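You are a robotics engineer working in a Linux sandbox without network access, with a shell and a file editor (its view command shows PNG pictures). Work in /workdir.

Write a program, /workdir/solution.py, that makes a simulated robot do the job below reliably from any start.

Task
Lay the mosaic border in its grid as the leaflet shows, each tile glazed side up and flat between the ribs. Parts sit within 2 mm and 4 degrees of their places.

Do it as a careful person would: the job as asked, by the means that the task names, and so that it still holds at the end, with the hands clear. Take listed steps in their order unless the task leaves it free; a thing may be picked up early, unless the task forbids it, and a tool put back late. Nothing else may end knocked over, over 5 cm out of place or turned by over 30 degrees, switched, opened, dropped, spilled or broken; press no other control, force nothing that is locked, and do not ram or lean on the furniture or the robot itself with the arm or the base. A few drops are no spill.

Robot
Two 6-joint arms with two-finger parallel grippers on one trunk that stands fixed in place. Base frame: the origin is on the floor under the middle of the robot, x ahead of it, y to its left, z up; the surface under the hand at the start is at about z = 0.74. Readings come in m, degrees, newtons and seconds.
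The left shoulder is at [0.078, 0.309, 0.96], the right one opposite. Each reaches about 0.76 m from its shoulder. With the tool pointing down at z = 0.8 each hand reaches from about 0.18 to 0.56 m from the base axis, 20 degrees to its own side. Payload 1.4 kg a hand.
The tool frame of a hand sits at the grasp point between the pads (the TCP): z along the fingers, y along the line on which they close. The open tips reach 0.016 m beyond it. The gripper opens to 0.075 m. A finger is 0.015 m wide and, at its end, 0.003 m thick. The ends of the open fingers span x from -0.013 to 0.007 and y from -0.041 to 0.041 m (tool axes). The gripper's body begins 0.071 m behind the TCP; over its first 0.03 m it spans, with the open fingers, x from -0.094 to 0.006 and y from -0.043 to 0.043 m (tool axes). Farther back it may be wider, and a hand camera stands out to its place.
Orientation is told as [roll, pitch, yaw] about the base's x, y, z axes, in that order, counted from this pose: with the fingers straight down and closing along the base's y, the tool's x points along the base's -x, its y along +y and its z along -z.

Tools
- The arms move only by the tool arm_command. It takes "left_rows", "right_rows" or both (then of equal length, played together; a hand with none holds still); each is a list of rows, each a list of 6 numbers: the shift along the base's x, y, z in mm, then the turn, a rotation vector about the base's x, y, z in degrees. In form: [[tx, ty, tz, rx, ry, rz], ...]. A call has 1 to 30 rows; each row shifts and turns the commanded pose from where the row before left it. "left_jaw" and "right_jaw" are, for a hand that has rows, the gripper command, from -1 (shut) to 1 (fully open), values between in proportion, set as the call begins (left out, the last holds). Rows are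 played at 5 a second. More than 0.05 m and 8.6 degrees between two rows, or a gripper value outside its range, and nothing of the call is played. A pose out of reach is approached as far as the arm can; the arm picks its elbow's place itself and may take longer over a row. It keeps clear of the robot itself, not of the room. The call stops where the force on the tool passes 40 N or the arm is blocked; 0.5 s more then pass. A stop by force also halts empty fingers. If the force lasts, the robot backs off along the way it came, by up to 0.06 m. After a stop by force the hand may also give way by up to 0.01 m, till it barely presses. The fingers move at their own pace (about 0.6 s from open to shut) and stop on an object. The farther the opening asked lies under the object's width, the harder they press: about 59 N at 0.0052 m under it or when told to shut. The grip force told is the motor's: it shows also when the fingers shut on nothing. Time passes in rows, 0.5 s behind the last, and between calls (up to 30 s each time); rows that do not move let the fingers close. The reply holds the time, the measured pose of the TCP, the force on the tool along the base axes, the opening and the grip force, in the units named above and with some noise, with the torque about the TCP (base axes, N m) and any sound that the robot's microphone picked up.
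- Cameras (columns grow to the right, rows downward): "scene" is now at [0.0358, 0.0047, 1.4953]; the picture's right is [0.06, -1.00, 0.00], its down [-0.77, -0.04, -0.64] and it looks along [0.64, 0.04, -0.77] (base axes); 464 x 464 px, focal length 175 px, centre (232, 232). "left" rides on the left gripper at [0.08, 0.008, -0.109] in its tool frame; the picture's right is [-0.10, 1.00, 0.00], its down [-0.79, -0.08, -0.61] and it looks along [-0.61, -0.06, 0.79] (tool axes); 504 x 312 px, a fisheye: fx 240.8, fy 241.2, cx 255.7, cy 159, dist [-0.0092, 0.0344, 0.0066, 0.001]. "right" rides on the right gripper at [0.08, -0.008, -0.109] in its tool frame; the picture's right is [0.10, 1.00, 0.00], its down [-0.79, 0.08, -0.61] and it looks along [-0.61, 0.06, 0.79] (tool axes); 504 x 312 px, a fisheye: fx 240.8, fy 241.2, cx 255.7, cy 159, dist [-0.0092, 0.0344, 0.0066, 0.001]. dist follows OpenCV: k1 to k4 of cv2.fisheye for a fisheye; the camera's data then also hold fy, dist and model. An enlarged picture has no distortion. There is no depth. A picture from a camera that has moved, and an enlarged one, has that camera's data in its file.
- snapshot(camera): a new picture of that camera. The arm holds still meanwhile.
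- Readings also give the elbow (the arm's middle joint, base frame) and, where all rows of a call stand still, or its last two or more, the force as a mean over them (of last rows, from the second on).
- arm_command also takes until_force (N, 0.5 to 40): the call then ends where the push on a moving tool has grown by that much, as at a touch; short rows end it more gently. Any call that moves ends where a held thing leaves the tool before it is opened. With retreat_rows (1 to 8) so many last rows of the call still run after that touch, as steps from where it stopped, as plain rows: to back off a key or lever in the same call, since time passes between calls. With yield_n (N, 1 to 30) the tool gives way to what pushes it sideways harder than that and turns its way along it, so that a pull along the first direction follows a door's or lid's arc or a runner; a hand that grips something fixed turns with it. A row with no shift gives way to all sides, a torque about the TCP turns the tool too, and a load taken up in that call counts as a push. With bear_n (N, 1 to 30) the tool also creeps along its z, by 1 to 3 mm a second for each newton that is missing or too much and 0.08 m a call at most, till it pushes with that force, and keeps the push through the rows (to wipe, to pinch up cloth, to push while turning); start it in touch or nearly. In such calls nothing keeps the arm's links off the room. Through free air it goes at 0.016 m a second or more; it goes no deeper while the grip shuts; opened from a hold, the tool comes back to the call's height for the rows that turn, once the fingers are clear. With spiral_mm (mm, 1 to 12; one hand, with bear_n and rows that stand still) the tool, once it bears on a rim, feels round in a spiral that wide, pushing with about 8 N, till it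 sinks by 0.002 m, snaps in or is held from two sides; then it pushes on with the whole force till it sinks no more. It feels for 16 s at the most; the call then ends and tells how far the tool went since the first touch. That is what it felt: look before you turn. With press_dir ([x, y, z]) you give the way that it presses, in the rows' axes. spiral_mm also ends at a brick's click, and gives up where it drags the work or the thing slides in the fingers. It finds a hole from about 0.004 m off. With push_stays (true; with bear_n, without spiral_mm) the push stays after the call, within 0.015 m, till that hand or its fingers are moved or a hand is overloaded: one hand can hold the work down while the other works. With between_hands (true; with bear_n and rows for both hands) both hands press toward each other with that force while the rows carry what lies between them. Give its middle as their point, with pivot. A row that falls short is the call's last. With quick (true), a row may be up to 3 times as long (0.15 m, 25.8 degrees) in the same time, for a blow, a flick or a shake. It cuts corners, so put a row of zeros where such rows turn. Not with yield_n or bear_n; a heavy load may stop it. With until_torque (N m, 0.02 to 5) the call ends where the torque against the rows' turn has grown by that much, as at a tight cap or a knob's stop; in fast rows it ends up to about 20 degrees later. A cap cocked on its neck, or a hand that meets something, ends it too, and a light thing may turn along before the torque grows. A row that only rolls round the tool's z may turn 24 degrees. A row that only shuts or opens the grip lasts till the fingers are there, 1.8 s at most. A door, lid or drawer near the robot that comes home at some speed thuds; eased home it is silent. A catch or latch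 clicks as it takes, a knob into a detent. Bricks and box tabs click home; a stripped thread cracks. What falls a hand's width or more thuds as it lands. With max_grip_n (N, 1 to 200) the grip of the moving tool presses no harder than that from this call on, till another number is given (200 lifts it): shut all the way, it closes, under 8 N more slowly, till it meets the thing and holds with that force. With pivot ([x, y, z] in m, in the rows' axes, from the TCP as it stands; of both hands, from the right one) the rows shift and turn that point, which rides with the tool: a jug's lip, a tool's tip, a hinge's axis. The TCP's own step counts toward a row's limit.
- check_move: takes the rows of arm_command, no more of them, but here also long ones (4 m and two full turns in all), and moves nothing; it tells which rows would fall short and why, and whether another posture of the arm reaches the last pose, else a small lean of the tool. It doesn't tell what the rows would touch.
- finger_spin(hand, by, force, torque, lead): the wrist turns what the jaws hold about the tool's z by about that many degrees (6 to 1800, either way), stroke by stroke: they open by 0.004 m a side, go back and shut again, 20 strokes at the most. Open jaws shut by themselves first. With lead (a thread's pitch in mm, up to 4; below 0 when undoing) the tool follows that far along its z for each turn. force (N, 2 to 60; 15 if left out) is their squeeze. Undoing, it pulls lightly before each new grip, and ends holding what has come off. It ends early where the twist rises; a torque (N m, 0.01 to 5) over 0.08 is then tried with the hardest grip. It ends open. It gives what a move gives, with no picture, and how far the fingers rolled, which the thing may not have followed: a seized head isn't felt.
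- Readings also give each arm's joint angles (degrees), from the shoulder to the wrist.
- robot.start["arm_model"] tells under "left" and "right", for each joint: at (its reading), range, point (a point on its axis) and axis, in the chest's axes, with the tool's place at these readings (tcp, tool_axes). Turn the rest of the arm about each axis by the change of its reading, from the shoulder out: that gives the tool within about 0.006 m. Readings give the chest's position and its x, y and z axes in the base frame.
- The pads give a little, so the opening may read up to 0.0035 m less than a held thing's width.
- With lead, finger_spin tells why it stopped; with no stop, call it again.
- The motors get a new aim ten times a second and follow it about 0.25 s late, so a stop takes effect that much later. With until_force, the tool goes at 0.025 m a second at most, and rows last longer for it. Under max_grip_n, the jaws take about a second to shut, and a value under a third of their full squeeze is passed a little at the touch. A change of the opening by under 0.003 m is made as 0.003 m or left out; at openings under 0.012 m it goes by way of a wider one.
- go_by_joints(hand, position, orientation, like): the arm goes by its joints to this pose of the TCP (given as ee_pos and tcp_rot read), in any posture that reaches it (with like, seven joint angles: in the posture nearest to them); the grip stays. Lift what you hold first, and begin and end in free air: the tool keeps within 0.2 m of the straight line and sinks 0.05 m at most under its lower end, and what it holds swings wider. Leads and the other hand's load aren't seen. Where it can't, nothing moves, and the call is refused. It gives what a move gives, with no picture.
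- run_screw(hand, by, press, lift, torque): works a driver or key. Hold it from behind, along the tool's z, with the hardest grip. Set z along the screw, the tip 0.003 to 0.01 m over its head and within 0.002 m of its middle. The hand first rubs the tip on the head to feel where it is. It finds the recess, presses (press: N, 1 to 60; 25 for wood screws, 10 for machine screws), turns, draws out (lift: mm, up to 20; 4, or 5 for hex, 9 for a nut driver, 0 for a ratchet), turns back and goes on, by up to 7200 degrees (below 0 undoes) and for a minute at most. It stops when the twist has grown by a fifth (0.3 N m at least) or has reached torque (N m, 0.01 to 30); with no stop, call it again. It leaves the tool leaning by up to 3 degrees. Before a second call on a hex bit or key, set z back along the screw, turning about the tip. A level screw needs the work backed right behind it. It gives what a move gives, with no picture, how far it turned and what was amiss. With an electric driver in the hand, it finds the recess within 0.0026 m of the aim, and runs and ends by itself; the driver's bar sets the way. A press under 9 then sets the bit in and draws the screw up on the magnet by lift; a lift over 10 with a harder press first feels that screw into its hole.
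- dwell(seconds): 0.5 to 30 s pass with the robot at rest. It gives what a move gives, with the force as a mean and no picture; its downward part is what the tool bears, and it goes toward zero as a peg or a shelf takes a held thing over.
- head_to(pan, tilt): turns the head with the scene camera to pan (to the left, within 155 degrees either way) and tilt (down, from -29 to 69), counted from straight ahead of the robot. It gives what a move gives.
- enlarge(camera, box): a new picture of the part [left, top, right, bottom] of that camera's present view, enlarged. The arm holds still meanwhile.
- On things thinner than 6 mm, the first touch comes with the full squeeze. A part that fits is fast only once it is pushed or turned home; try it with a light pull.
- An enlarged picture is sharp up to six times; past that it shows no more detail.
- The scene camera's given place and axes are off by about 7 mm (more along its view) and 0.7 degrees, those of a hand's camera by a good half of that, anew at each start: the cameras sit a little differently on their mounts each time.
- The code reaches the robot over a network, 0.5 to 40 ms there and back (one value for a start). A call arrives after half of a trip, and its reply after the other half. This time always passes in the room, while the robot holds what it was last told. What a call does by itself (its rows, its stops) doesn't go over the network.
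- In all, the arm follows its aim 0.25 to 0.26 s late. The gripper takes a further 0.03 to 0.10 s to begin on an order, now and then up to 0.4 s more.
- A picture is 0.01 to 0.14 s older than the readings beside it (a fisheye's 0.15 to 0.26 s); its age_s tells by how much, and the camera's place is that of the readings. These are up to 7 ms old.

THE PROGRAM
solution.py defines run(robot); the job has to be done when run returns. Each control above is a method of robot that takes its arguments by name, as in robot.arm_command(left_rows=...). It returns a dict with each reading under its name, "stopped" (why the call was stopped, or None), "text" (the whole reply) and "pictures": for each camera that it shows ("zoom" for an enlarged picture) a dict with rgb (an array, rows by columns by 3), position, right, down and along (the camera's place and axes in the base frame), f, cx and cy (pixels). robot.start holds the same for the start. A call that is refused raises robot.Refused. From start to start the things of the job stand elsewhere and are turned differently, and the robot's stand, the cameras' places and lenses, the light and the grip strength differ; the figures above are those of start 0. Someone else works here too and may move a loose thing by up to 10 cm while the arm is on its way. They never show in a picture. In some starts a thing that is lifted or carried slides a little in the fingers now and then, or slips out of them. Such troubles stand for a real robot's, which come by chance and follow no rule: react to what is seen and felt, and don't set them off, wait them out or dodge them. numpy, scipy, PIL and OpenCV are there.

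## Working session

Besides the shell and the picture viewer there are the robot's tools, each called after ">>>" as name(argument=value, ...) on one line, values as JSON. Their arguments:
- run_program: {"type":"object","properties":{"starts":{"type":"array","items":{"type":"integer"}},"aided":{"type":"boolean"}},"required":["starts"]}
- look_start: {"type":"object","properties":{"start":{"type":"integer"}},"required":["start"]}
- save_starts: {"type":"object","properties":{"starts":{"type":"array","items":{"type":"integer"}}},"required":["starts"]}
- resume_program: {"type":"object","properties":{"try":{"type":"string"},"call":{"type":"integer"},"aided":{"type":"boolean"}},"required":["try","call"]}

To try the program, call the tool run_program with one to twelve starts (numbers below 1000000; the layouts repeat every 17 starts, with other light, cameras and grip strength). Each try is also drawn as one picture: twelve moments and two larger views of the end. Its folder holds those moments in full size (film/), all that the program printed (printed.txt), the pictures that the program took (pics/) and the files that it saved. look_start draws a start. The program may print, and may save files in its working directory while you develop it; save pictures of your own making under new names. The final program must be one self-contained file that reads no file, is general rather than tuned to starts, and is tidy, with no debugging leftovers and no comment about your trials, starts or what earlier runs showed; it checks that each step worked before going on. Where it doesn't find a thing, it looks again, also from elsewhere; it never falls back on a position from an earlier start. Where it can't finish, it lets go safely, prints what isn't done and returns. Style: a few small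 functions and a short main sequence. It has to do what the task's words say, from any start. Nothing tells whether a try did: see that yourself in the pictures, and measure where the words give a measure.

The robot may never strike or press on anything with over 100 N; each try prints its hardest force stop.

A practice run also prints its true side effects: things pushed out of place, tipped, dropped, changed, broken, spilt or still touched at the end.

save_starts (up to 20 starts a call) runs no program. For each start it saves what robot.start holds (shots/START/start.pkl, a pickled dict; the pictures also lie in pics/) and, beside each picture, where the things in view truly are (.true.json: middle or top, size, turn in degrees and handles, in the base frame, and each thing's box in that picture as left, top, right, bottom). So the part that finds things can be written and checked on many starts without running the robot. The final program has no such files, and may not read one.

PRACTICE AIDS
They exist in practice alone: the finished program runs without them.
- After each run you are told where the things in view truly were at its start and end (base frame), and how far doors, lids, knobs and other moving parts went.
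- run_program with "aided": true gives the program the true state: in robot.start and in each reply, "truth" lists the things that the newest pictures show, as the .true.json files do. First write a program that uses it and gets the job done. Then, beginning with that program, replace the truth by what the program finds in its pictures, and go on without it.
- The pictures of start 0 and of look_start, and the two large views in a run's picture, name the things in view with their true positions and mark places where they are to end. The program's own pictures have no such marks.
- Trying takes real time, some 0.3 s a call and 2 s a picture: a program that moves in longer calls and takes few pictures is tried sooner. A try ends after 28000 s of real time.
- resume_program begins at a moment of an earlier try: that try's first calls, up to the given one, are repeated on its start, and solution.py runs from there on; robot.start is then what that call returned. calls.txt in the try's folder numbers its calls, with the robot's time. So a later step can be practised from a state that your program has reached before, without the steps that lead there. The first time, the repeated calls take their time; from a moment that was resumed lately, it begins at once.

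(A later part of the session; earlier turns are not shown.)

```bash
cd /workdir; cat dev/p1_core* dev/p2_find*
```

```text
"""Lay the mosaic border in its grid, as the leaflet shows.

Lengths are in mm, angles in degrees, and poses are 4 x 4 matrices. The hand
cameras do the measuring: they learn each arm's error from the grid's ribs and
then guide every pick and every placement.
"""
from collections import Counter, namedtuple
from dataclasses import dataclass, replace
from itertools import product

import cv2
import numpy as np
from scipy.ndimage import map_coordinates
from scipy.optimize import least_squares
from scipy.spatial.transform import Rotation

inv = np.linalg.inv
UP = np.array([0.0, 0.0, 1.0])

# The kit. The grid's frame lies in the middle of its ribs, on the cells' floor.
PITCH = 51.0
RIB_SECTION = np.array([(-0.9, 0), (-0.9, 3.3), (-0.5, 4.6), (0.5, 4.6), (0.9, 3.3), (0.9, 0)])
RIB_HEIGHT = 4.6
STRIPE_MIDDLE, STRIPE_SIZE = np.array([-61, 0, 0.2]), np.array([10, 120, 0])
PLATE_MIDDLE, PLATE_SIZE = (-3.4, 0, -5), np.array([129.6, 332, 10])
ROWS = {PITCH / 2: (2, 1, 2, 1, 2, 1, 2, 1), -PITCH / 2: (2, 2, 1, 2, 1, 2, 2)}  # widths in half pitches
SIZES = {'narrow': np.array([48, 22.5, 10]), 'square': np.array([48, 48, 10])}
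ROUNDING, OUTLINE = 1.0, 0.7  # the edges' radius, and how much of it shows the glaze's colour
GLAZES = {'red': 8, 'brown': 21, 'yellow': 34, 'green': 51}  # hues; the fifth glaze is black
PLATE_GREY = 90  # each camera's colours are scaled to show the plate in this grey


# ---------------------------------------------------------------- geometry

def pose(place=(0, 0, 0), yaw=0.0, lean=0.0):
    """A frame at place, turned about the vertical; lean swings its lower end forward."""
    T = np.eye(4)
    T[:3, :3] = Rotation.from_euler('yz', [-lean, yaw], degrees=True).as_matrix()
    T[:3, 3] = place
    return T


def twist(x):
    """The pose (or poses) given by a shift and a rotation vector."""
    x = np.asarray(x, float)
    T = np.zeros(x.shape[:-1] + (4, 4))
    T[..., :3, :3] = Rotation.from_rotvec(x[..., 3:], degrees=True).as_matrix()
    T[..., :3, 3], T[..., 3, 3] = x[..., :3], 1
    return T


def untwist(T):
    return np.r_[T[:3, 3], Rotation.from_matrix(T[:3, :3]).as_rotvec(degrees=True)]


def gap(A, B):
    """The shift and turn from A to B, along the outer axes."""
    return np.r_[B[:3, 3] - A[:3, 3], Rotation.from_matrix(B[:3, :3] @ A[:3, :3].T).as_rotvec(degrees=True)]


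def moved(T, x):
    """T after a shift and a turn about its own origin, along the outer axes."""
    M = twist(np.r_[x, np.zeros(6 - len(x))])
    M[:3, :3], M[:3, 3] = M[:3, :3] @ T[:3, :3], M[:3, 3] + T[:3, 3]
    return M


def apply(T, points):
    return np.asarray(points) @ T[..., :3, :3].swapaxes(-1, -2) + (T[..., None, :3, 3] if T.ndim > 2 else T[:3, 3])


def heading(T):
    return np.degrees(np.arctan2(-T[0, 1], T[1, 1]))


def slant(T):
    return np.degrees(np.arccos(min(1, T[2, 2])))


def level(T, height=None):
    """T made level, and put at this height if one is given."""
    return pose((*T[:2, 3], T[2, 3] if height is None else height), heading(T))


def apart(A, B):
    return np.linalg.norm(A[:2, 3] - B[:2, 3])


def unit(v):
    return v / (np.linalg.norm(v, axis=-1, keepdims=True) + 1e-12)


def corners(size):
    return np.array([(x, y, z) for x in (-.5, .5) for y in (-.5, .5) for z in (-.5, .5)]) * size


def clearance(points, boxes):
    """The least distance from any of the points to any of the boxes."""
    return min(np.linalg.norm(np.maximum(abs(apply(inv(box), points)) - size / 2, 0), axis=1).min() for box, size in boxes)


def hidden_by(box, size, eye, points):
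    """Which points a box hides from the eye."""
    eye, points = apply(inv(box), eye), apply(inv(box), points)
    ray = points - eye + 1e-9
    a, b = (-size / 2 - eye) / ray, (size / 2 - eye) / ray
    enter, leave = np.minimum(a, b).max(1), np.maximum(a, b).min(1)
    return (enter < leave) & (enter < 1) & (leave > 0)


def grid_cells():
    """Each cell's shape and the pose of a tile seated in it, in the leaflet's order."""
    cells = []
    for x, widths in ROWS.items():
        for width, end in zip(widths, np.cumsum(widths)):
            y = (6 - end + width / 2) * PITCH / 2
            cells.append(('narrow' if width == 1 else 'square', pose((x, y, 5))))
    return cells


CELLS = grid_cells()


# ---------------------------------------------------------------- edge models
# An edge model gives, for an eye in the thing's frame, rows of: a point on a
# visible edge (3), the edge's direction (3), the way to its brighter side if
# that is known (3), and a weight.

def edge_rows(points, along, bright=(0, 0, 0), weight=1.0):
    count = len(points)
    return np.c_[points, np.broadcast_to(along, (count, 3)), np.broadcast_to(bright, (count, 3)),
                 np.broadcast_to(weight, count)]


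def box_edges(size, eye, step=2.0):
    """The outline of a dark box with a light underside, and the gleam along its near upper edges."""
    rows, axes = [], np.eye(3)
    for k in range(3):
        i, j = (k + 1) % 3, (k + 2) % 3
        run = np.linspace(-1, 1, max(2, int(size[k] / step) - 2))[:, None] * (size[k] / 2 - 3) * axes[k]
        for a in (-axes[i], axes[i]):
            for b in (-axes[j], axes[j]):
                core = (a + b) * (size / 2 - ROUNDING)
                sight = unit((eye - core) * (1 - axes[k]))
                out = np.cross(axes[k], sight)
                facing = sorted((sight @ a, sight @ b))
                if facing[0] > 0.25 and core[2] > 0:
                    gleam = core + ROUNDING * unit(sight + 0.6 * UP) + run
                    rows += [edge_rows(gleam + 0.35 * way, axes[k], -way, 0.25) for way in (out, -out)]
                elif facing[0] <= 0.25 < facing[1]:
                    out = out * np.sign(out @ (a + b))
                    rows.append(edge_rows(core + OUTLINE * out + run, axes[k], out * (core[2] < 0)))
    return np.concatenate(rows)


def top_edges(size, eye):
    """The rim of a tile's top at a grazing look, where the top shines brighter than the near side."""
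    rows = []
    for k, side in product((0, 1), (-1, 1)):
        out, along = side * np.eye(3)[k], np.eye(3)[1 - k]
        run = np.linspace(-1, 1, 16)[:, None] * (size[1 - k] / 2 - 2.5) * along
        near = (eye - out * size / 2) @ out > 60
        rows.append(edge_rows((out + UP) * (size / 2 - ROUNDING + OUTLINE) + run, along, UP * near, 0.2 if k else 1))
    return np.concatenate(rows)


def rib_lines(step=3.0):
    """Points along the foot of all ribs, away from their crossings, and the ribs' directions."""
    crossings = {x: (6 - np.r_[0, np.cumsum(widths)]) * PITCH / 2 for x, widths in ROWS.items()}
    lines = [(x + dx, y, 0, 1, 0, 0) for x, ys in crossings.items() for y in ys for dx in np.arange(-18, 21, step)]
    for x in (-PITCH, 0, PITCH):
        near = np.concatenate([ys for row, ys in crossings.items() if abs(row - x) < PITCH])
        lines += [(x, y, 0, 0, 1, 0) for y in np.arange(-150, 151, step) if abs(near - y).min() > 4]
    return np.array(lines)[:, :3], np.array(lines)[:, 3:]


RIB_POINTS, RIB_WAYS = rib_lines()


def grid_edges(eye):
    """The outlines of the light ribs, of the dark plate and of its stripe."""
    across = np.cross(RIB_WAYS, UP)
    section = RIB_POINTS[:, None] + across[:, None] * RIB_SECTION[:, :1] + UP * RIB_SECTION[:, 1:]
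    slope = ((section - eye) * across[:, None]).sum(2) / (eye[2] - section[..., 2])
    rows = []
    for outermost, inward in ((slope.argmin(1), across), (slope.argmax(1), -across)):
        points = section[np.arange(len(section)), outermost]
        crisp = (points[:, 2] > 0) | (abs(slope[:, 0]) < 0.3)
        rows.append(edge_rows(points, RIB_WAYS, inward)[crisp])
    plate = box_edges(PLATE_SIZE + 0.6, eye - PLATE_MIDDLE, step=5)
    plate = plate[(plate[:, 9] == 1) & (plate[:, 5] == 0)]
    outward = plate[:, :3] * (1 - plate[:, 3:6]) * (1, 1, 0)
    rows.append(edge_rows(plate[:, :3] + PLATE_MIDDLE, plate[:, 3:6], unit(outward), 0.3))
    for along, across, count, weight in (((0, 1, 0), (1, 0, 0), 30, 1), ((1, 0, 0), (0, 1, 0), 5, 3)):
        run = np.linspace(-0.35, 0.35, count)[:, None] * along
        rows += [edge_rows(STRIPE_MIDDLE + STRIPE_SIZE * (run + np.multiply(across, side)), along, weight=weight)
                 for side in (-0.5, 0.5)]
    return np.concatenate(rows)


# ---------------------------------------------------------------- pictures

class View:
    """An enlarged (pinhole) picture. Poses given to its methods are in the hand's frame."""

    def __init__(self, picture, mount, fingers, gains=1):
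        self.rgb = (picture['rgb'] * gains).astype(np.float32)
        self.tone = np.sqrt(cv2.GaussianBlur(self.rgb, (0, 0), 0.8) + 8)
        self.f, self.centre = picture['f'], np.array([picture['cx'], picture['cy']]) - 0.5
        self.eye, self.to_camera = mount[:3, 3], inv(mount)
        self.free = np.zeros(self.rgb.shape[:2], np.uint8)
        self.free[4:-4, 4:-4] = 1
        for hull in fingers:
            cv2.fillConvexPoly(self.free, cv2.convexHull(self.pixels(np.eye(4), hull).round().astype(np.int32)), 0)

    def pixels(self, T, points):
        seen = apply(self.to_camera @ T, points)
        return seen[..., :2] / np.maximum(seen[..., 2:], 5) * self.f + self.centre

    @staticmethod
    def at(image, pixels):
        """The image's values at pixels given in an array of any shape; zero outside of it."""
        where = [pixels[..., 1], pixels[..., 0]]
        if image.ndim == 2:
            return map_coordinates(image, where, order=1)
        return np.stack([map_coordinates(image[..., c], where, order=1) for c in range(image.shape[2])], -1)

    def overhead(self, plane, step=2, extent=280):
        """The picture redrawn on the x-y plane of a pose: the points, their tones, and which of them show."""
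        points = np.mgrid[-extent:extent:step, -extent:extent:step, :1].transpose(3, 1, 2, 0)[0].astype(float)
        pixels = self.pixels(plane, points)
        return points, self.at(self.tone, pixels), self.at(self.free, pixels) > 0

    def colours(self, T, points):
        return self.at(self.rgb, self.pixels(T, points))

    def fingertip(self, guess):
        """The pixel of a fingertip near guess: the middle of the topmost sharp outline there."""
        scale, (u, v) = self.scale(np.eye(4), [guess]), self.pixels(np.eye(4), guess)
        red = np.log(cv2.GaussianBlur(self.rgb[..., 0], (0, 0), 1.5) + 10)
        rows, columns = np.indices(red.shape)
        sharpness = np.hypot(*np.gradient(red)) * (abs(columns - u) < 11 * scale) * (abs(rows - v) < 14 * scale)
        sharp = sharpness > 0.45 * np.percentile(sharpness[sharpness > 0], 99)
        weight = sharpness * sharp * np.clip(rows[sharp].min() + 1.2 * scale - rows, 0, 1)
        return np.array([np.average(columns, weights=weight), np.average(rows, weights=weight)])

    def edges(self, T, model, screens=()):
        """The model's edges that show at T, with their pixels and normals there."""
        rows = model(apply(inv(T), self.eye))
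        shown = self.at(self.free, self.pixels(T, rows[:, :3])) > 0
        for box, size in screens:
            shown &= ~hidden_by(box, size, self.eye, apply(T, rows[:, :3]))
        rows = rows[shown]
        spot = self.pixels(T, rows[:, :3])
        normal = unit(self.pixels(T, rows[:, :3] + rows[:, 3:6]) - spot)[:, ::-1] * (-1, 1)
        flip = ((self.pixels(T, rows[:, :3] + rows[:, 6:9]) - spot) * normal).sum(1) < 0
        return rows, spot, np.where(flip[:, None], -normal, normal)

    def scale(self, T, points):
        """Pixels per mm at these points."""
        return self.f / max(30, np.median(apply(self.to_camera @ T, points)[:, 2]))

    def edge_energy(self, blur):
        """Per pixel, the direction of edges (as a tensor) with their strength levelled, blurred."""
        dx, dy = (cv2.Sobel(self.tone, cv2.CV_32F, *order) / 8 for order in ((1, 0), (0, 1)))
        xx, xy, yy = (cv2.GaussianBlur(v.sum(2), (0, 0), 1) for v in (dx * dx, dx * dy, dy * dy))
        tensor = np.dstack([xx - yy, 2 * xy]) * (self.free / (xx + yy + 0.02))[..., None]
        return cv2.GaussianBlur(tensor, (0, 0), max(blur, 0.5))

    def search(self, T, model, spread, screens=(), count=1500):
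        """The pose near T, within spread (its own axes), whose edges best follow the picture's."""
        rng = np.random.default_rng(0)
        rows, _, _ = self.edges(T, model, screens)
        if len(rows) < 12:
            return T
        rows = rows[::1 + len(rows) // 150]
        spread, scale = np.asarray(spread, float), self.scale(T, rows[:, :3])
        tries = rng.normal(size=(count, 6)) * spread
        for blur in np.geomspace(max(spread[:2].max() / 3, 0.8), 0.4, 5):
            poses = T @ twist(tries)
            spot = self.pixels(poses, rows[:, :3])
            way = unit(self.pixels(poses, rows[:, :3] + rows[:, 3:6]) - spot)
            energy = self.at(self.edge_energy(blur * scale), spot)
            follows = energy[..., 0] * (way[..., 1] ** 2 - way[..., 0] ** 2) - energy[..., 1] * 2 * way.prod(-1)
            score = follows @ rows[:, 9]
            score = score / max(score.max(), 1e-6) - 0.004 * ((tries / spread) ** 2).sum(1)
            best = tries[np.argsort(-score)[:count // 40]]
            tries = best[rng.integers(len(best), size=count)] + rng.normal(size=(count, 6)) * spread * blur / spread[:2].max()
            tries[:len(best)] = best
        return T @ twist(best[0])

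    def find_edges(self, rows, spot, normal, reach):
        """How far along its normal each edge lies, within reach pixels, and how clear it is."""
        steps = np.arange(-reach - 1, reach + 1.1, 0.5)
        sideways = normal[:, None, None, ::-1] * (-1, 1) * np.array([-3, -1.5, 0, 1.5, 3])[:, None]
        probes = spot[:, None, None] + normal[:, None, None] * steps[:, None, None] + sideways
        profile = self.at(self.tone, probes).mean(2)
        rise, steps = profile[:, 4:] - profile[:, :-4], steps[2:-2]
        contrast = np.sqrt(1.5 * rise.mean(2) ** 2 + 12 * rise.var(2))
        strength = np.where(rows[:, 6:9].any(1)[:, None], rise[..., 2] * 1.7, contrast)
        strength = strength * (self.at(self.free, probes[:, 2:-2, 2]) > 0)
        i, k = np.arange(len(rows)), (strength * np.exp(-0.7 * (steps / reach) ** 2)).argmax(1)
        k = np.clip(k, 1, len(steps) - 2)
        before, top, after = strength[i, k - 1], strength[i, k], strength[i, k + 1]
        offset = steps[k] + 0.25 * np.clip((before - after) / np.minimum(before - 2 * top + after, -1e-6), -1, 1)
        return offset, np.clip(top / 0.25 - 0.5, 0, 1) * (top >= np.maximum(before, after))

    def fit(self, T, model, prior, spread, screens=(), reaches=(2, 1.2, 0.8, 0.5)):
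        """Refine T on the edges, held toward prior by spread. Returns it, the share of edges met, and its covariance."""
        stiffness, share = np.diag(np.asarray(spread, float) ** -2), 0.0
        information = stiffness
        for reach in reaches:
            rows, spot, normal = self.edges(T, model, screens)
< truncated lines 315-331 >
... within spread of prior, and the share of its edges that are met."""
        starts = (prior, self.search(prior, model, spread, screens), *guesses)
        return max((self.fit(start, model, prior, spread, screens)[:2] for start in starts), key=lambda fit: fit[1])


# ---------------------------------------------------------------- arms

# The hand's frame lies between the fingertips, at their corner on the camera's
# side. With the fingers straight down at no yaw, its axes are the base's.
HAND_IN_TOOL = twist((7, 0, 16, 0, 180, 0))
FINGER = np.array([(-0.5, -0.6, -0.5), (11, -0.6, -0.5), (-0.5, 3.5, -0.5), (11, 3.5, -0.5), (-0.5, 11, 25),
                   (38, -0.6, 25), (-0.5, -0.6, 25)])
KNUCKLE = np.array([(-0.5, -0.6, 25), (-0.5, 11, 25), (38, -0.6, 25), (-2, 38, 62), (-2, -0.6, 62), (100, -0.6, 62),
                    (100, 38, 62)])
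BODY = corners(np.array([104, 150, 30])) + (50, 0, 96)
TIP_MARK = np.array([0.0, 1.6, 1.55])
MAX_OPENING = 75.0
# What may be amiss with an arm: its joints' zeros, their give under load, the hand's seat and the base's place.
ERROR_SPREAD = np.r_[4, 1, 1, 3, 3, 3, [0.15] * 6, [0.7] * 3, [0.4] * 3, [20] * 3]
PLAY = np.array([1.0, 1.0, 1.0, 0.2, 0.2, 0.2])


class Arm:
    """One arm with its camera. Poses are true ones, as far as its error has been learnt."""

    def __init__(self, robot, side):
        self.robot, self.side, self.sign = robot, side, 1 if side == 'left' else -1
        model, self.camera = robot.start['arm_model'][side], robot.start['pictures'][side]
        self.used = [i for i, axis in enumerate(model['axis']) if any(axis)]
        self.zero, self.limits, axes, points = (np.array(model[key])[self.used] for key in ('at', 'range', 'axis', 'point'))
        self.note(robot.start)
        self.axes, self.rest = unit(axes), self.read
        self.points = (points - model['tcp'] + robot.start[side + '_ee_pos']) * 1000
        self.command = self.read
        seen_from = np.eye(4)
        seen_from[:3, :3] = Rotation.from_matrix(np.c_[self.camera['right'], self.camera['down'], self.camera['along']]).as_matrix()
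        seen_from[:3, 3] = np.multiply(self.camera['position'], 1000)
        self.mount, self.gains = inv(self.read) @ seen_from, np.ones(3)
        self.error, self.doubt = np.zeros(len(ERROR_SPREAD)), np.diag(ERROR_SPREAD ** 2)

    def note(self, reply):
        tool = pose(np.multiply(reply[self.side + '_ee_pos'], 1000))
        tool[:3, :3] = Rotation.from_euler('xyz', reply[self.side + '_tcp_rot'], degrees=True).as_matrix() * (-1, 1, -1)
        self.read = tool @ HAND_IN_TOOL
        self.angles = np.array(reply[self.side + '_joint angles'])[self.used]
        self.opening = reply[self.side + '_gripper_width'] * 1000

    def chain(self, angles):
        """The hand's pose as the motors reckon it at these angles, and its Jacobian."""
        turns = twist(np.c_[np.zeros((6, 3)), self.axes * (angles - self.zero)[:, None]])
        T, axes, points = np.eye(4), [], []
        for turn, axis, point in zip(turns, self.axes, self.points):
            axes.append(T[:3, :3] @ axis)
            points.append(apply(T, point))
            turn[:3, 3] = point - turn[:3, :3] @ point
            T = T @ turn
        T = T @ self.rest
        return T, np.c_[np.radians(np.cross(axes, T[:3, 3] - points)), axes].T

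    def true_chain(self, angles, error=None):
        error = self.error if error is None else error
        jacobian = self.chain(angles)[1]
        T = self.chain(angles + error[:6] + error[6:12] * jacobian[2])[0]
        return pose(error[18:]) @ T @ twist(error[12:18]), jacobian

    def solve(self, target, chain=None, start=(0, 45, 80, 45, 90, 0)):
        """The joint angles for a pose, or None if it is out of reach."""
        angles = np.array(start, float)
        for _ in range(25):
            T, jacobian = (chain or self.true_chain)(angles)
            miss = gap(T, target)
            if abs(miss).max() < 0.01:
                return angles
            step = np.linalg.solve(jacobian.T @ jacobian + 1e-4 * np.eye(6), jacobian.T @ miss)
            angles = np.clip(angles + step / max(1, abs(step).max() / 25), *self.limits.T)
        return None

    def reaches(self, target, elbow=38):
        """Whether the pose is reached with the elbow still bent this far and all joints off their stops."""
        solutions = (self.solve(moved(target, (0, 0, height))) for height in (40, 0))
        return all(q is not None and q[2] > elbow and (abs(q[:, None] - self.limits) > 6).all() for q in solutions)

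    def where(self, error=None):
        angles = self.solve(self.read, self.chain, self.angles)
        return self.true_chain(self.angles if angles is None else angles, error)[0]

    def outlook(self):
        """How the hand's true pose depends on the error, and the covariance that results."""
        here = self.where()
        slope = np.array([gap(here, self.where(self.error + 0.01 * e)) for e in np.eye(len(self.error))]).T * 100
        return slope, slope @ self.doubt @ slope.T + np.diag(PLAY ** 2)

    def learn(self, seen):
        """Improve the error from a true pose of the hand."""
        before = self.error
        for _ in range(2):
            slope, covariance = self.outlook()
            gain = self.doubt @ slope.T @ inv(covariance)
            self.error = before + gain @ (gap(self.where(), seen) + slope @ (self.error - before))
        self.doubt = self.doubt - gain @ slope @ self.doubt

    def follow(self, path, speed=30, turn=6, rest=1, **options):
        """Command the hand through poses as the motors reckon them; speed and turn are per row."""
        rows, tool = [], inv(HAND_IN_TOOL)
        for point in path:
            step = gap(self.command @ tool, point @ tool)
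            count = int(max(np.linalg.norm(step[:3]) / speed, np.linalg.norm(step[3:]) / turn)) + 1
            rows += [(step / count).tolist()] * count
            self.command = point
        rows += [[0.0] * 6] * rest
        for i in range(0, len(rows), 30):
            reply = self.robot.arm_command(**{self.side + '_rows': rows[i:i + 30]}, **options)
            self.note(reply)
            if reply['stopped'] or 'out of reach' in reply['text']:
                self.command = self.read
                raise Trouble(reply['stopped'] or f'the {self.side} arm fell short')

    def aim(self, target):
        angles = self.solve(target)
        if angles is None:
            raise Trouble(f'a pose is out of the {self.side} arm\'s reach')
        return angles

    def go(self, *targets, **options):
        self.follow([self.chain(self.aim(target))[0] for target in targets], **options)

    def shift(self, step, **options):
        self.follow([moved(self.command, step)], **options)

    def jaws(self, opening, **options):
        self.follow([], rest=4, **{self.side + '_jaw': float(np.clip(2 * opening / MAX_OPENING - 1, -1, 1))}, **options)

    def settle(self, target, lift=10):
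        """Come down on a pose with every joint running the same way as each time before."""
        low, high = self.aim(target), self.aim(moved(target, (0, 0, lift)))
        back = high - 0.8 * np.where(abs(low - high) > 0.05, np.sign(low - high), 1)
        self.follow([self.chain(angles)[0] for angles in (high, back, back, high, low)], speed=6, rest=2)

    def touch_down(self):
        """Lower the hand until it stays behind its command, resting on something with a few newtons."""
        slack = self.read[2, 3] - self.command[2, 3]
        for step in (6, 3, 3, 3, 3, 3, 3, 3, 3):
            self.shift((0, 0, -step), speed=2, rest=2)
            DEBUG and print('   touch', self.read[2, 3] - self.command[2, 3] - slack)
            if self.read[2, 3] - self.command[2, 3] - slack > 2.8:
                return
        raise Trouble(f'the {self.side} hand felt nothing under it')

    def steer(self, target, measure, tolerance, hover):
        """Bring the hand to the pose that measure() gives in the hand's frame; it is expected near target."""
        landings = 0
        for _ in range(12):
            self.settle(moved(target, (0, 0, hover)))
            here = self.where()
            miss = gap(here, here @ measure()) + (0, 0, hover, 0, 0, 0)
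            DEBUG and print('   steer', hover, miss)
            if not hover and (abs(miss) < np.multiply(tolerance, 0.85 + 0.15 * landings)).all():
                return
            landings += not hover
            target = moved(target, miss * (0.6 if landings > 1 else 1))
            hover *= abs(miss).max() > 5
        raise Trouble(f'the {self.side} hand did not come to rest where it should')

    def find_fingers(self):
        """Correct the camera's seat from the fingertips, seen at two openings. Tells whether they agreed."""
        sightings = []
        for opening in (30, 70):
            self.jaws(opening)
            view = self.look((0, 0, 0), 22)
            marks = (TIP_MARK + (0, self.opening / 2, 0)) * [(1, 1, 1), (1, -1, 1)]
            sightings.append((view, marks, np.array([view.fingertip(mark) for mark in marks])))

        def miss(x):
            return np.r_[np.ravel([view.pixels(twist(x), marks) - seen for view, marks, seen in sightings]), x[3:] / 2]

        best = least_squares(miss, np.zeros(6))
        DEBUG and print(self.side, best.x, abs(best.fun).max())
        if abs(best.fun).max() < 1.2:
            self.mount = inv(twist(best.x)) @ self.mount
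        return abs(best.fun).max() < 1.2

    def look(self, point, half_angle):
        """An enlarged picture round a point given in the hand's frame."""
        x, y, z = apply(inv(self.mount), point)
        off_axis = np.hypot(x, y) + 1e-9
        middle = self.camera['f'] * np.arctan2(off_axis, z) * np.array([x, y]) / off_axis + (self.camera['cx'], self.camera['cy'])
        half = self.camera['f'] * np.radians(half_angle)
        middle = np.clip(middle, half, np.array(self.camera['rgb'].shape[1::-1]) - half)
        reply = self.robot.enlarge(camera=self.side, box=np.r_[middle - half, middle + half].tolist())
        fingers = [(hull + (0, self.opening / 2, 0)) * (1, side, 1) for hull in (FINGER, KNUCKLE) for side in (-1, 1)]
        return View(reply['pictures']['zoom'], self.mount, fingers + [BODY], self.gains)


class Trouble(Exception):
    """A step did not work."""


# ---------------------------------------------------------------- finding things

def grid_guesses(view, plane):
    """Poses of the grid that a blue stripe on this plane would stand for."""
    points, tone, shown = view.overhead(plane, extent=400)
    blue = np.log((tone[..., 2] + 1) / (tone[..., 0] + 1))
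    count, labels = cv2.connectedComponents((shown & (blue > np.percentile(blue[shown], 99.9) - 0.25)).astype(np.uint8))
    for label in range(1, count):
        blob = points[labels == label]
        if len(blob) > 100:
            spreads, axes = np.linalg.eigh(np.cov(blob[:, :2].T))
            if 0.7 < np.sqrt(12 * spreads[1]) / STRIPE_SIZE[1] < 1.3:
                yaw = np.degrees(np.arctan(-axes[0, 1] / axes[1, 1]))
                yield plane @ pose(blob.mean(0), yaw) @ pose(-STRIPE_MIDDLE)


def tile_guesses(view, plane, step=2):
    """Shapes and poses of tile-sized patches on this plane that stand out on all sides, and how clearly, best first."""
    points, tone, shown = view.overhead(plane, step, 200)
    tone = np.log(tone + 1)
    coloured = cv2.blur(tone[..., :2].max(2) - tone[..., 2], (7, 7)) > 0.3
    offsets = np.mgrid[-48:49:step, -48:49:step, :1].transpose(3, 1, 2, 0)[0]
    scores, kinds = [], [(shape, yaw) for shape, turn in (('narrow', 180), ('square', 90)) for yaw in range(0, turn, 6)]

    def weigh(image, kernel):
        return cv2.filter2D(image.astype(np.float32), -1, kernel * 1.0, borderType=cv2.BORDER_CONSTANT)

    for shape, yaw in kinds:
        local = apply(pose(yaw=-yaw), offsets)[..., :2]
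        beyond, contrasts = abs(local) - SIZES[shape][:2] / 2, []
        for k, sign in ((0, 1), (0, -1), (1, 1), (1, -1)):
            side = (beyond[..., 1 - k] < -1) & (sign * local[..., k] > 0)
            outer, inner = side & (abs(beyond[..., k] - 7) < 3), side & (abs(beyond[..., k] + 4) < 4)
            rise = weigh(tone, outer / outer.sum() - inner / inner.sum())
            # A glaze is vivid, or else darker than what lies round it.
            contrasts.append((abs(rise[..., 2]) + 3 * rise.std(2)) * np.where(coloured | (rise.mean(2) > 0), 1, -1))
        scores.append(0.4 * np.min(contrasts, 0) + 0.6 * np.mean(contrasts, 0))
    best = np.max(scores, 0) * (cv2.distanceTransform(shown.astype(np.uint8), cv2.DIST_L2, 5) * step > 36)
    while best.max() > 0.27:
        peak = np.unravel_index(best.argmax(), best.shape)
        shape, yaw = kinds[np.argmax([score[peak] for score in scores])]
        yield shape, plane @ pose(points[peak], yaw), best.max()
        best[np.linalg.norm(points - points[peak], axis=2) < 30] = 0


def patch(size):
    """Points spread over the middle of a tile's top."""
    return np.array([(x, y, 0.5) for x in np.linspace(-0.3, 0.3, 7) for y in np.linspace(-0.25, 0.25, 7)]) * size


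def glaze(samples):
    """The name of the glaze that most of these samples show, or None for a grey as light as the plate's."""
    red, green, blue = np.median(samples, 0)
    if min(red, green, blue) > 0.63 * max(red, green, blue):
        return 'black' if green < 0.75 * PLATE_GREY else None
    hue = np.degrees(np.arctan2(green - blue, red - blue))
    return min(GLAZES, key=lambda name: abs(GLAZES[name] - hue))


def read_pattern(view):
    """The cells' colours in the leaflet's plan of the mosaic, or None if no such plan is clearly seen."""
    rgb = cv2.GaussianBlur(view.rgb, (0, 0), 0.8)
    paper = cv2.GaussianBlur(cv2.morphologyEx(rgb[..., 2], cv2.MORPH_CLOSE, np.ones((91, 91))), (0, 0), 5) + 1
    rgb = rgb / paper[..., None]
    printed = cv2.morphologyEx((rgb.min(2) < 0.6).astype(np.uint8), cv2.MORPH_OPEN, np.ones((5, 5)))
    plate = (corners(PLATE_SIZE)[[0, 2, 6, 4]] + PLATE_MIDDLE)[:, :2].astype(np.float32)
    patches = [apply(cell, patch(SIZES[shape])) for shape, cell in CELLS] + [STRIPE_MIDDLE + patch(STRIPE_SIZE)]
    for outline in cv2.findContours(printed, cv2.RETR_LIST, cv2.CHAIN_APPROX_NONE)[0]:
        quad = cv2.approxPolyDP(cv2.convexHull(outline), 0.03 * cv2.arcLength(outline, True), True)[:, 0]
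        if len(quad) == 4 and cv2.contourArea(quad) > 2500:
            quad = quad[np.argsort(np.arctan2(*(quad - quad.mean(0)).T[::-1]))].astype(np.float32)
            pixels = cv2.perspectiveTransform(np.array(patches)[..., :2], cv2.getPerspectiveTransform(plate, quad))
            *cells, stripe = view.at(rgb, pixels)
            even = np.std(cells, 1).max(1).mean() < 0.045
            if even and np.median(stripe[:, 2] - 1.3 * stripe[:, 0]) > 0 and view.at(view.free, pixels).all():
                return [glaze(samples) for samples in cells]
    return None
```

```bash
cd /workdir; cat dev/p3_bench* dev/p4_plan*
```

```text
# ---------------------------------------------------------------- the bench

TABLE_HEIGHT = 740.0
MAT_TOP, TABLE_TOP = -10.0, -19.0  # heights over the cells' floor
MAT_BACK = 160.0  # behind this the leaflet stands, whose print must not be taken for tiles
ROUND_THE_GRID = [(-40, 260), (40, 260), (120, 260), (120, 80), (120, -80), (120, -260), (40, -260), (-40, -260)]
EVERYWHERE = [(x, y) for x in range(-180, 151, 55) for y in range(-400, 401, 160)]


@dataclass(eq=False)
class Tile:
    kind: tuple  # its shape and colour
    pose: np.ndarray
    clarity: float = 1.0
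    stray: bool = False  # it lies aslant, on the grid or on another tile

    @property
    def size(self):
        return SIZES[self.kind[0]]

    def edges(self, eye):
        return box_edges(self.size, eye)

    def rim(self, eye):
        return top_edges(self.size, eye)


class Bench:
    """What is known of the grid and the tiles, and the two arms that take turns over them."""

    def __init__(self, robot):
        self.arms = [Arm(robot, side) for side in ('left', 'right')]
        self.out = list(self.arms)  # the arms that are not parked
        self.grid = self.mat = pose((450, 0, TABLE_HEIGHT - TABLE_TOP))
        self.grid_moved = False
        self.loose, self.laid, self.held = [], {}, None  # a held tile's pose is in the hand's frame

    def seat(self, cell):
        return self.grid @ CELLS[cell][1]

    def boxes(self, hand=np.eye(4)):
        """The loose and the laid tiles as boxes, in a hand's frame."""
        tiles = [(tile.pose, tile.size) for tile in self.loose]
        tiles += [(self.seat(cell), tile.size) for cell, tile in self.laid.items()]
        return [(inv(hand) @ place, size) for place, size in tiles]

    def obstacles(self, but=None):
        plate = self.grid @ pose(PLATE_MIDDLE + UP * RIB_HEIGHT / 2), PLATE_SIZE + UP * RIB_HEIGHT
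        return [plate] + [box for box in self.boxes() if but is None or apart(box[0], but.pose) > 0]

    def room(self, points):
        """How far the points are from the grid and the tiles, seen from above."""
        return clearance(points, [(box, size + 60 * UP) for box, size in self.obstacles()])

    def overlaps(self, tile):
        return self.room(apply(tile.pose, patch(tile.size) * (1.6, 1.9, 0))) == 0

    def rise(self, arm):
        """Lift a hand straight up, clear of all tiles; a tile is carried low. Returns that height."""
        height = self.grid[2, 3] + (32 if self.held and not self.held.stray else 45)
        climb = height - arm.where()[2, 3] + arm.read[2, 3] - arm.command[2, 3]
        if climb > 2:
            arm.shift(climb * UP, speed=12)
        return height

    def park(self, arm):
        self.rise(arm)
        arm.go(pose((260, arm.sign * 430, TABLE_HEIGHT + 160)))
        self.out.remove(arm)

    def travel(self, arm, target, **options):
        """Take an arm to a pose by a way above all tiles, with the other arm parked."""
        for other in [other for other in self.out if other is not arm]:
            self.park(other)
        self.out = [arm]
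        arm.go(moved(target, UP * max(0, self.rise(arm) - target[2, 3])), target, **options)

    def reach(self, spot, distance, leans=range(0, 41, 5), yaws=(0, 35)):
        """The arm and the pose that point at a spot from this distance, with a lean early in the list; or two Nones."""
        ways = [(5 * rank + yaw / 2 + 12 * (arm not in self.out), arm, pose(spot, -arm.sign * yaw, lean) @ pose(UP * distance))
                for rank, lean in enumerate(leans) for yaw in yaws for arm in self.arms]
        ways.sort(key=lambda way: way[0])
        return next(((arm, target) for _, arm, target in ways if arm.reaches(target)), (None, None))

    def look_at(self, spot, distance=143, half_angle=30, **options):
        """Look at a spot past the open fingers. Returns the arm and its view, or two Nones."""
        arm, target = self.reach(spot, distance, **options)
        if arm is None:
            return None, None
        self.travel(arm, target @ pose((-9, 0, 0)), rest=2)
        if arm.opening < 70:
            arm.jaws(MAX_OPENING)
        return arm, arm.look((0, 0, -distance), half_angle)

    def sight(self, arm, view, spread=2.0, screens=()):
        """The hand's true pose, from the grid in its view."""
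        hand = arm.where()
        grid, share = view.locate(grid_edges, inv(hand) @ self.grid, spread * np.array([1, 1, 1, 0.2, 0.2, 0.2]),
                                  self.boxes(hand) + list(screens))
        DEBUG and print('   grid', gap(hand, self.grid @ inv(grid)), round(share, 2))
        if share < 0.4:
            self.grid_moved = True
            raise Trouble('the grid is not where it was')
        return self.grid @ inv(grid)

    def find_grid(self, arm):
        """Look from several places until the grid shows. Returns its pose in the hand's frame, and that view."""
        for x, y, lean in ((370, 60, 10), (380, 200, 10), (340, -30, 20), (300, 120, 5)):
            self.travel(arm, pose((x, arm.sign * y, TABLE_HEIGHT + 205), 0, lean), rest=2)
            view, hand = arm.look((0, 0, 0), 36), arm.where()
            for guess in grid_guesses(view, inv(hand) @ level(hand, self.grid[2, 3])):
                laid = [(guess @ CELLS[cell][1], tile.size) for cell, tile in self.laid.items()]
                grid, share = view.locate(grid_edges, guess, (6, 6, 10, 3, 3, 3), laid)
                DEBUG and print('   found grid', untwist(hand @ grid), round(share, 2))
                if share > 0.55:
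                    return grid, view
        raise Trouble('the grid was not found')

    def follow_grid(self):
        """Find the grid anew after it has been moved."""
        arm = self.out[0]
        grid, _ = self.find_grid(arm)
        self.grid, self.grid_moved = level(arm.where() @ grid, self.grid[2, 3]), False

    def calibrate(self, arm):
        """Learn how the arm's camera sits and sees colours, and how far the arm errs."""
        for x, y in ((240, 380), (280, 300), (300, 470)):
            self.travel(arm, pose((x, arm.sign * y, TABLE_HEIGHT + 110)), rest=2)
            if arm.find_fingers():
                break
        grid, view = self.find_grid(arm)
        arm.gains = PLATE_GREY / np.median(view.colours(grid, [cell[:3, 3] * (1, 1, 0) for _, cell in CELLS]), 0)
        if arm is self.arms[0]:
            self.grid = self.mat = level(arm.where() @ grid, self.grid[2, 3])
        arm.learn(self.grid @ inv(grid))
        for x, y, z, yaw, lean in ((-25, 130, 110, -20, 10), (-25, 20, 70, 10, 30), (5, 120, 50, 0, 15)):
            target = self.grid @ pose((x, arm.sign * y, z), arm.sign * yaw, lean)
            if arm.reaches(target):
                self.travel(arm, target, rest=2)
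                arm.learn(self.sight(arm, arm.look((-10, 0, 0), 30), 4))

    def read_leaflet(self):
        """The kind of tile that the leaflet behind the grid shows in each cell."""
        for distance in (220, 150):
            for y in (-60, 60, -180, 180):
                arm, view = self.look_at(apply(self.mat, (240, y, 50)), distance, 34, leans=range(45, 70, 5))
                colours = arm and read_pattern(view)
                if colours:
                    return [(shape, colour) for (shape, _), colour in zip(CELLS, colours)]
        raise Trouble('the leaflet could not be read')

    def scan(self, spot, **options):
        """Look at a spot on the mat's plane. Gives what look like tiles there, and the view with its hand's pose."""
        arm, view = self.look_at(apply(self.mat, (*spot, MAT_TOP)), **options)
        if arm:
            hand = arm.where()
            for shape, guess, clarity in tile_guesses(view, inv(hand) @ self.mat @ pose((*spot, MAT_TOP + 5))):
                colour = glaze(view.colours(guess, patch(SIZES[shape])))
                if colour and (inv(self.mat) @ hand @ guess)[0, 3] < MAT_BACK:
                    yield Tile((shape, colour), hand @ guess, clarity), view, hand

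    def survey(self):
        """Note the tiles that lie round the grid."""
        for spot in ROUND_THE_GRID:
            for tile, view, hand in self.scan(spot):
                rivals = [other for other in self.loose if apart(other.pose, tile.pose) < 34]
                if all(other.clarity < tile.clarity for other in rivals):
                    place, share = view.locate(tile.edges, inv(hand) @ tile.pose, (4, 4, 1.5, 0.3, 0.3, 6))
                    DEBUG and print('   scan', tile.kind, untwist(hand @ place)[[0, 1, 2, 5]], round(tile.clarity, 2), round(share, 2))
                    if share > 0.45:
                        tile.pose = level(hand @ place)
                        self.loose = [other for other in self.loose if other not in rivals] + [tile]

    def inspect(self, tile, eye):
        """Look closely at a tile that was glimpsed from eye and may lie on anything. Tells whether it is there."""
        ray = (eye - tile.pose[:3, 3]) / (eye[2] - tile.pose[2, 3])
        arm, view = self.look_at(tile.pose[:3, 3] + 5 * ray, 65, 26)
        if arm is None:
            return False
        hand = arm.where()
        fits = [view.locate(tile.edges, inv(hand) @ moved(tile.pose, height * ray), (4, 4, 3, 6, 6, 5)) for height in (-9, 0, 10, 18)]
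        place, share = max(fits, key=lambda fit: fit[1])
        tile.pose = hand @ place
        tile.stray = slant(tile.pose) > 4 or self.overlaps(tile)
        DEBUG and print('INSPECT', tile.kind, untwist(tile.pose), [round(float(f[1]), 2) for f in fits], tile.stray, TRUTH(tile.pose))
        if not tile.stray:
            tile.pose = level(tile.pose)
        return share > 0.45

    def has(self, kind):
        return any(tile.kind == kind for tile in self.loose)

    def missing(self, kinds):
        return Counter(kinds) - Counter(tile.kind for tile in [*self.loose, *self.laid.values()])

    def knows(self, tile, within):
        """Whether a tile of this colour is known to lie this near to it."""
        twins = [other.pose for other in self.loose if other.kind[1] == tile.kind[1]]
        twins += [self.seat(cell) for cell, other in self.laid.items() if other.kind[1] == tile.kind[1]]
        return any(np.linalg.norm(gap(twin, tile.pose)[:3]) < within for twin in twins)

    def search(self, kinds):
        """Look round, from the hand outward and then from another side, until all tiles of these kinds are known."""
        near = apply(inv(self.mat), self.out[0].where()[:3, 3])[:2]
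        spots = sorted([near] + EVERYWHERE, key=lambda spot: np.linalg.norm(np.subtract(spot, near) * (2, 1)))
        for (yaw, within), spot in product(((0, 20), (35, 0)), spots):
            if not self.missing(kinds):
                return
            for tile, view, hand in self.scan(spot, yaws=[yaw]):
                DEBUG and print('   glimpse', tile.kind, untwist(tile.pose)[[0, 1, 5]], round(tile.clarity, 2), self.knows(tile, within))
                if tile.kind in self.missing(kinds) and not self.knows(tile, within):
                    if self.inspect(tile, apply(hand, view.eye)) and not self.knows(tile, 9):
                        self.loose.append(tile)

    def review(self):
        """Look over the mosaic, and strike off the laid tiles whose cells show the bare plate."""
        for side in (-1, 1):
            arm, view = self.look_at(apply(self.grid, (0, 80 * side, 10)))
            for cell, tile in list(self.laid.items()):
                if arm and side * CELLS[cell][1][1, 3] >= 0:
                    DEBUG and print('   review', cell, tile.kind, np.median(view.colours(inv(arm.where()) @ self.seat(cell), patch(tile.size)), 0), glaze(view.colours(inv(arm.where()) @ self.seat(cell), patch(tile.size))))
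                    if not glaze(view.colours(inv(arm.where()) @ self.seat(cell), patch(tile.size))):
                        del self.laid[cell]


# ---------------------------------------------------------------- planning

Hold = namedtuple('Hold', 'arm tile grip width play')  # grip: the hand's pose in the tile's frame
LAYING_LEAN, FETCHING_LEAN = 25, 40


def finger_points(width, play):
    """Points of the room that the fingers' ends need to open and shut round a tile."""
    return np.array([(x, side * (width / 2 + y), z) for side in (-1, 1) for z in (0, 7, 14)
                     for x in np.linspace(0, 11 + z, 4) for y in np.linspace(1, play + 3.5 + 0.3 * z, 3)])


def holds(bench, tile, most_lean):
    """The ways to take a tile clear of its neighbours, easiest first. The fingertips go as deep as they can."""
    obstacles = bench.obstacles(but=tile)
    ways = product(range(3, 10) if tile.stray else (10,), (7, 4), (0, 90, 180, 270), range(5, most_lean + 1, 5), (50, 44, 38))
    for depth, play, turn, lean, elbow in sorted(ways, key=lambda way: way[3] - 5 * way[0] - 4 * way[1] - way[4]
                                                 + abs(heading(tile.pose @ pose(yaw=way[2]))) / 4):
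        width, grip = tile.size[0 if turn % 180 else 1], pose(yaw=turn) @ pose((0.17 * lean - 7, 0, 5 - depth), 0, lean)
        hand = tile.pose @ grip
        upright = abs(heading(hand)) < 110 and slant(hand) < most_lean + 3
        if upright and clearance(apply(hand, finger_points(width, play)), obstacles) > 1.3:
            yield from (Hold(arm, tile, grip, width, play) for arm in bench.arms if arm.reaches(hand, elbow))


def direct(bench, tile, cell):
    """A hold with which one arm lays the tile in its cell with little lean, or None."""
    for hold in holds(bench, tile, LAYING_LEAN):
        if hold.width == tile.size[1] and hold.arm.reaches(bench.seat(cell) @ pose(yaw=-heading(hold.grip)) @ hold.grip):
            return hold
    return None


def table_places(bench, arm, grip):
    """Free places on the bare table, in front of the mat, where the arm can set down a tile held like this."""
    x, z = apply(bench.mat, (-124, 0, TABLE_TOP + 5))[[0, 2]]
    for y, yaw in product((60, -25, 145, -110, 230, -195), (0, -45, 45)):
        place = pose((x, arm.sign * y, z), yaw - heading(grip))
        free = bench.room([place[:3, 3]]) > 50
        if free and arm.reaches(place @ grip):
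            yield place


def by_way_of_table(bench, tile, cell=None):
    """A hold and a place on the table for the tile, from where it can go straight to the cell if one is given; or None."""
    for hold in holds(bench, tile, FETCHING_LEAN):
        for place in table_places(bench, hold.arm, hold.grip):
            if cell is None or direct(bench, Tile(tile.kind, place), cell):
                return hold, place
    return None


def way_out(bench, tile):
    """A step by which a tile, struck off the loose ones, may be slid to where it can be gripped; or None."""
    for length, angle in product((12, 25, 40), range(0, 360, 45)):
        step = apply(pose(yaw=angle), (-length, 0, 0))
        shifted = replace(tile, pose=moved(tile.pose, step))
        if (tile.stray or not bench.overlaps(shifted)) and any(holds(bench, shifted, FETCHING_LEAN - 5)):
            return step
    return None
```

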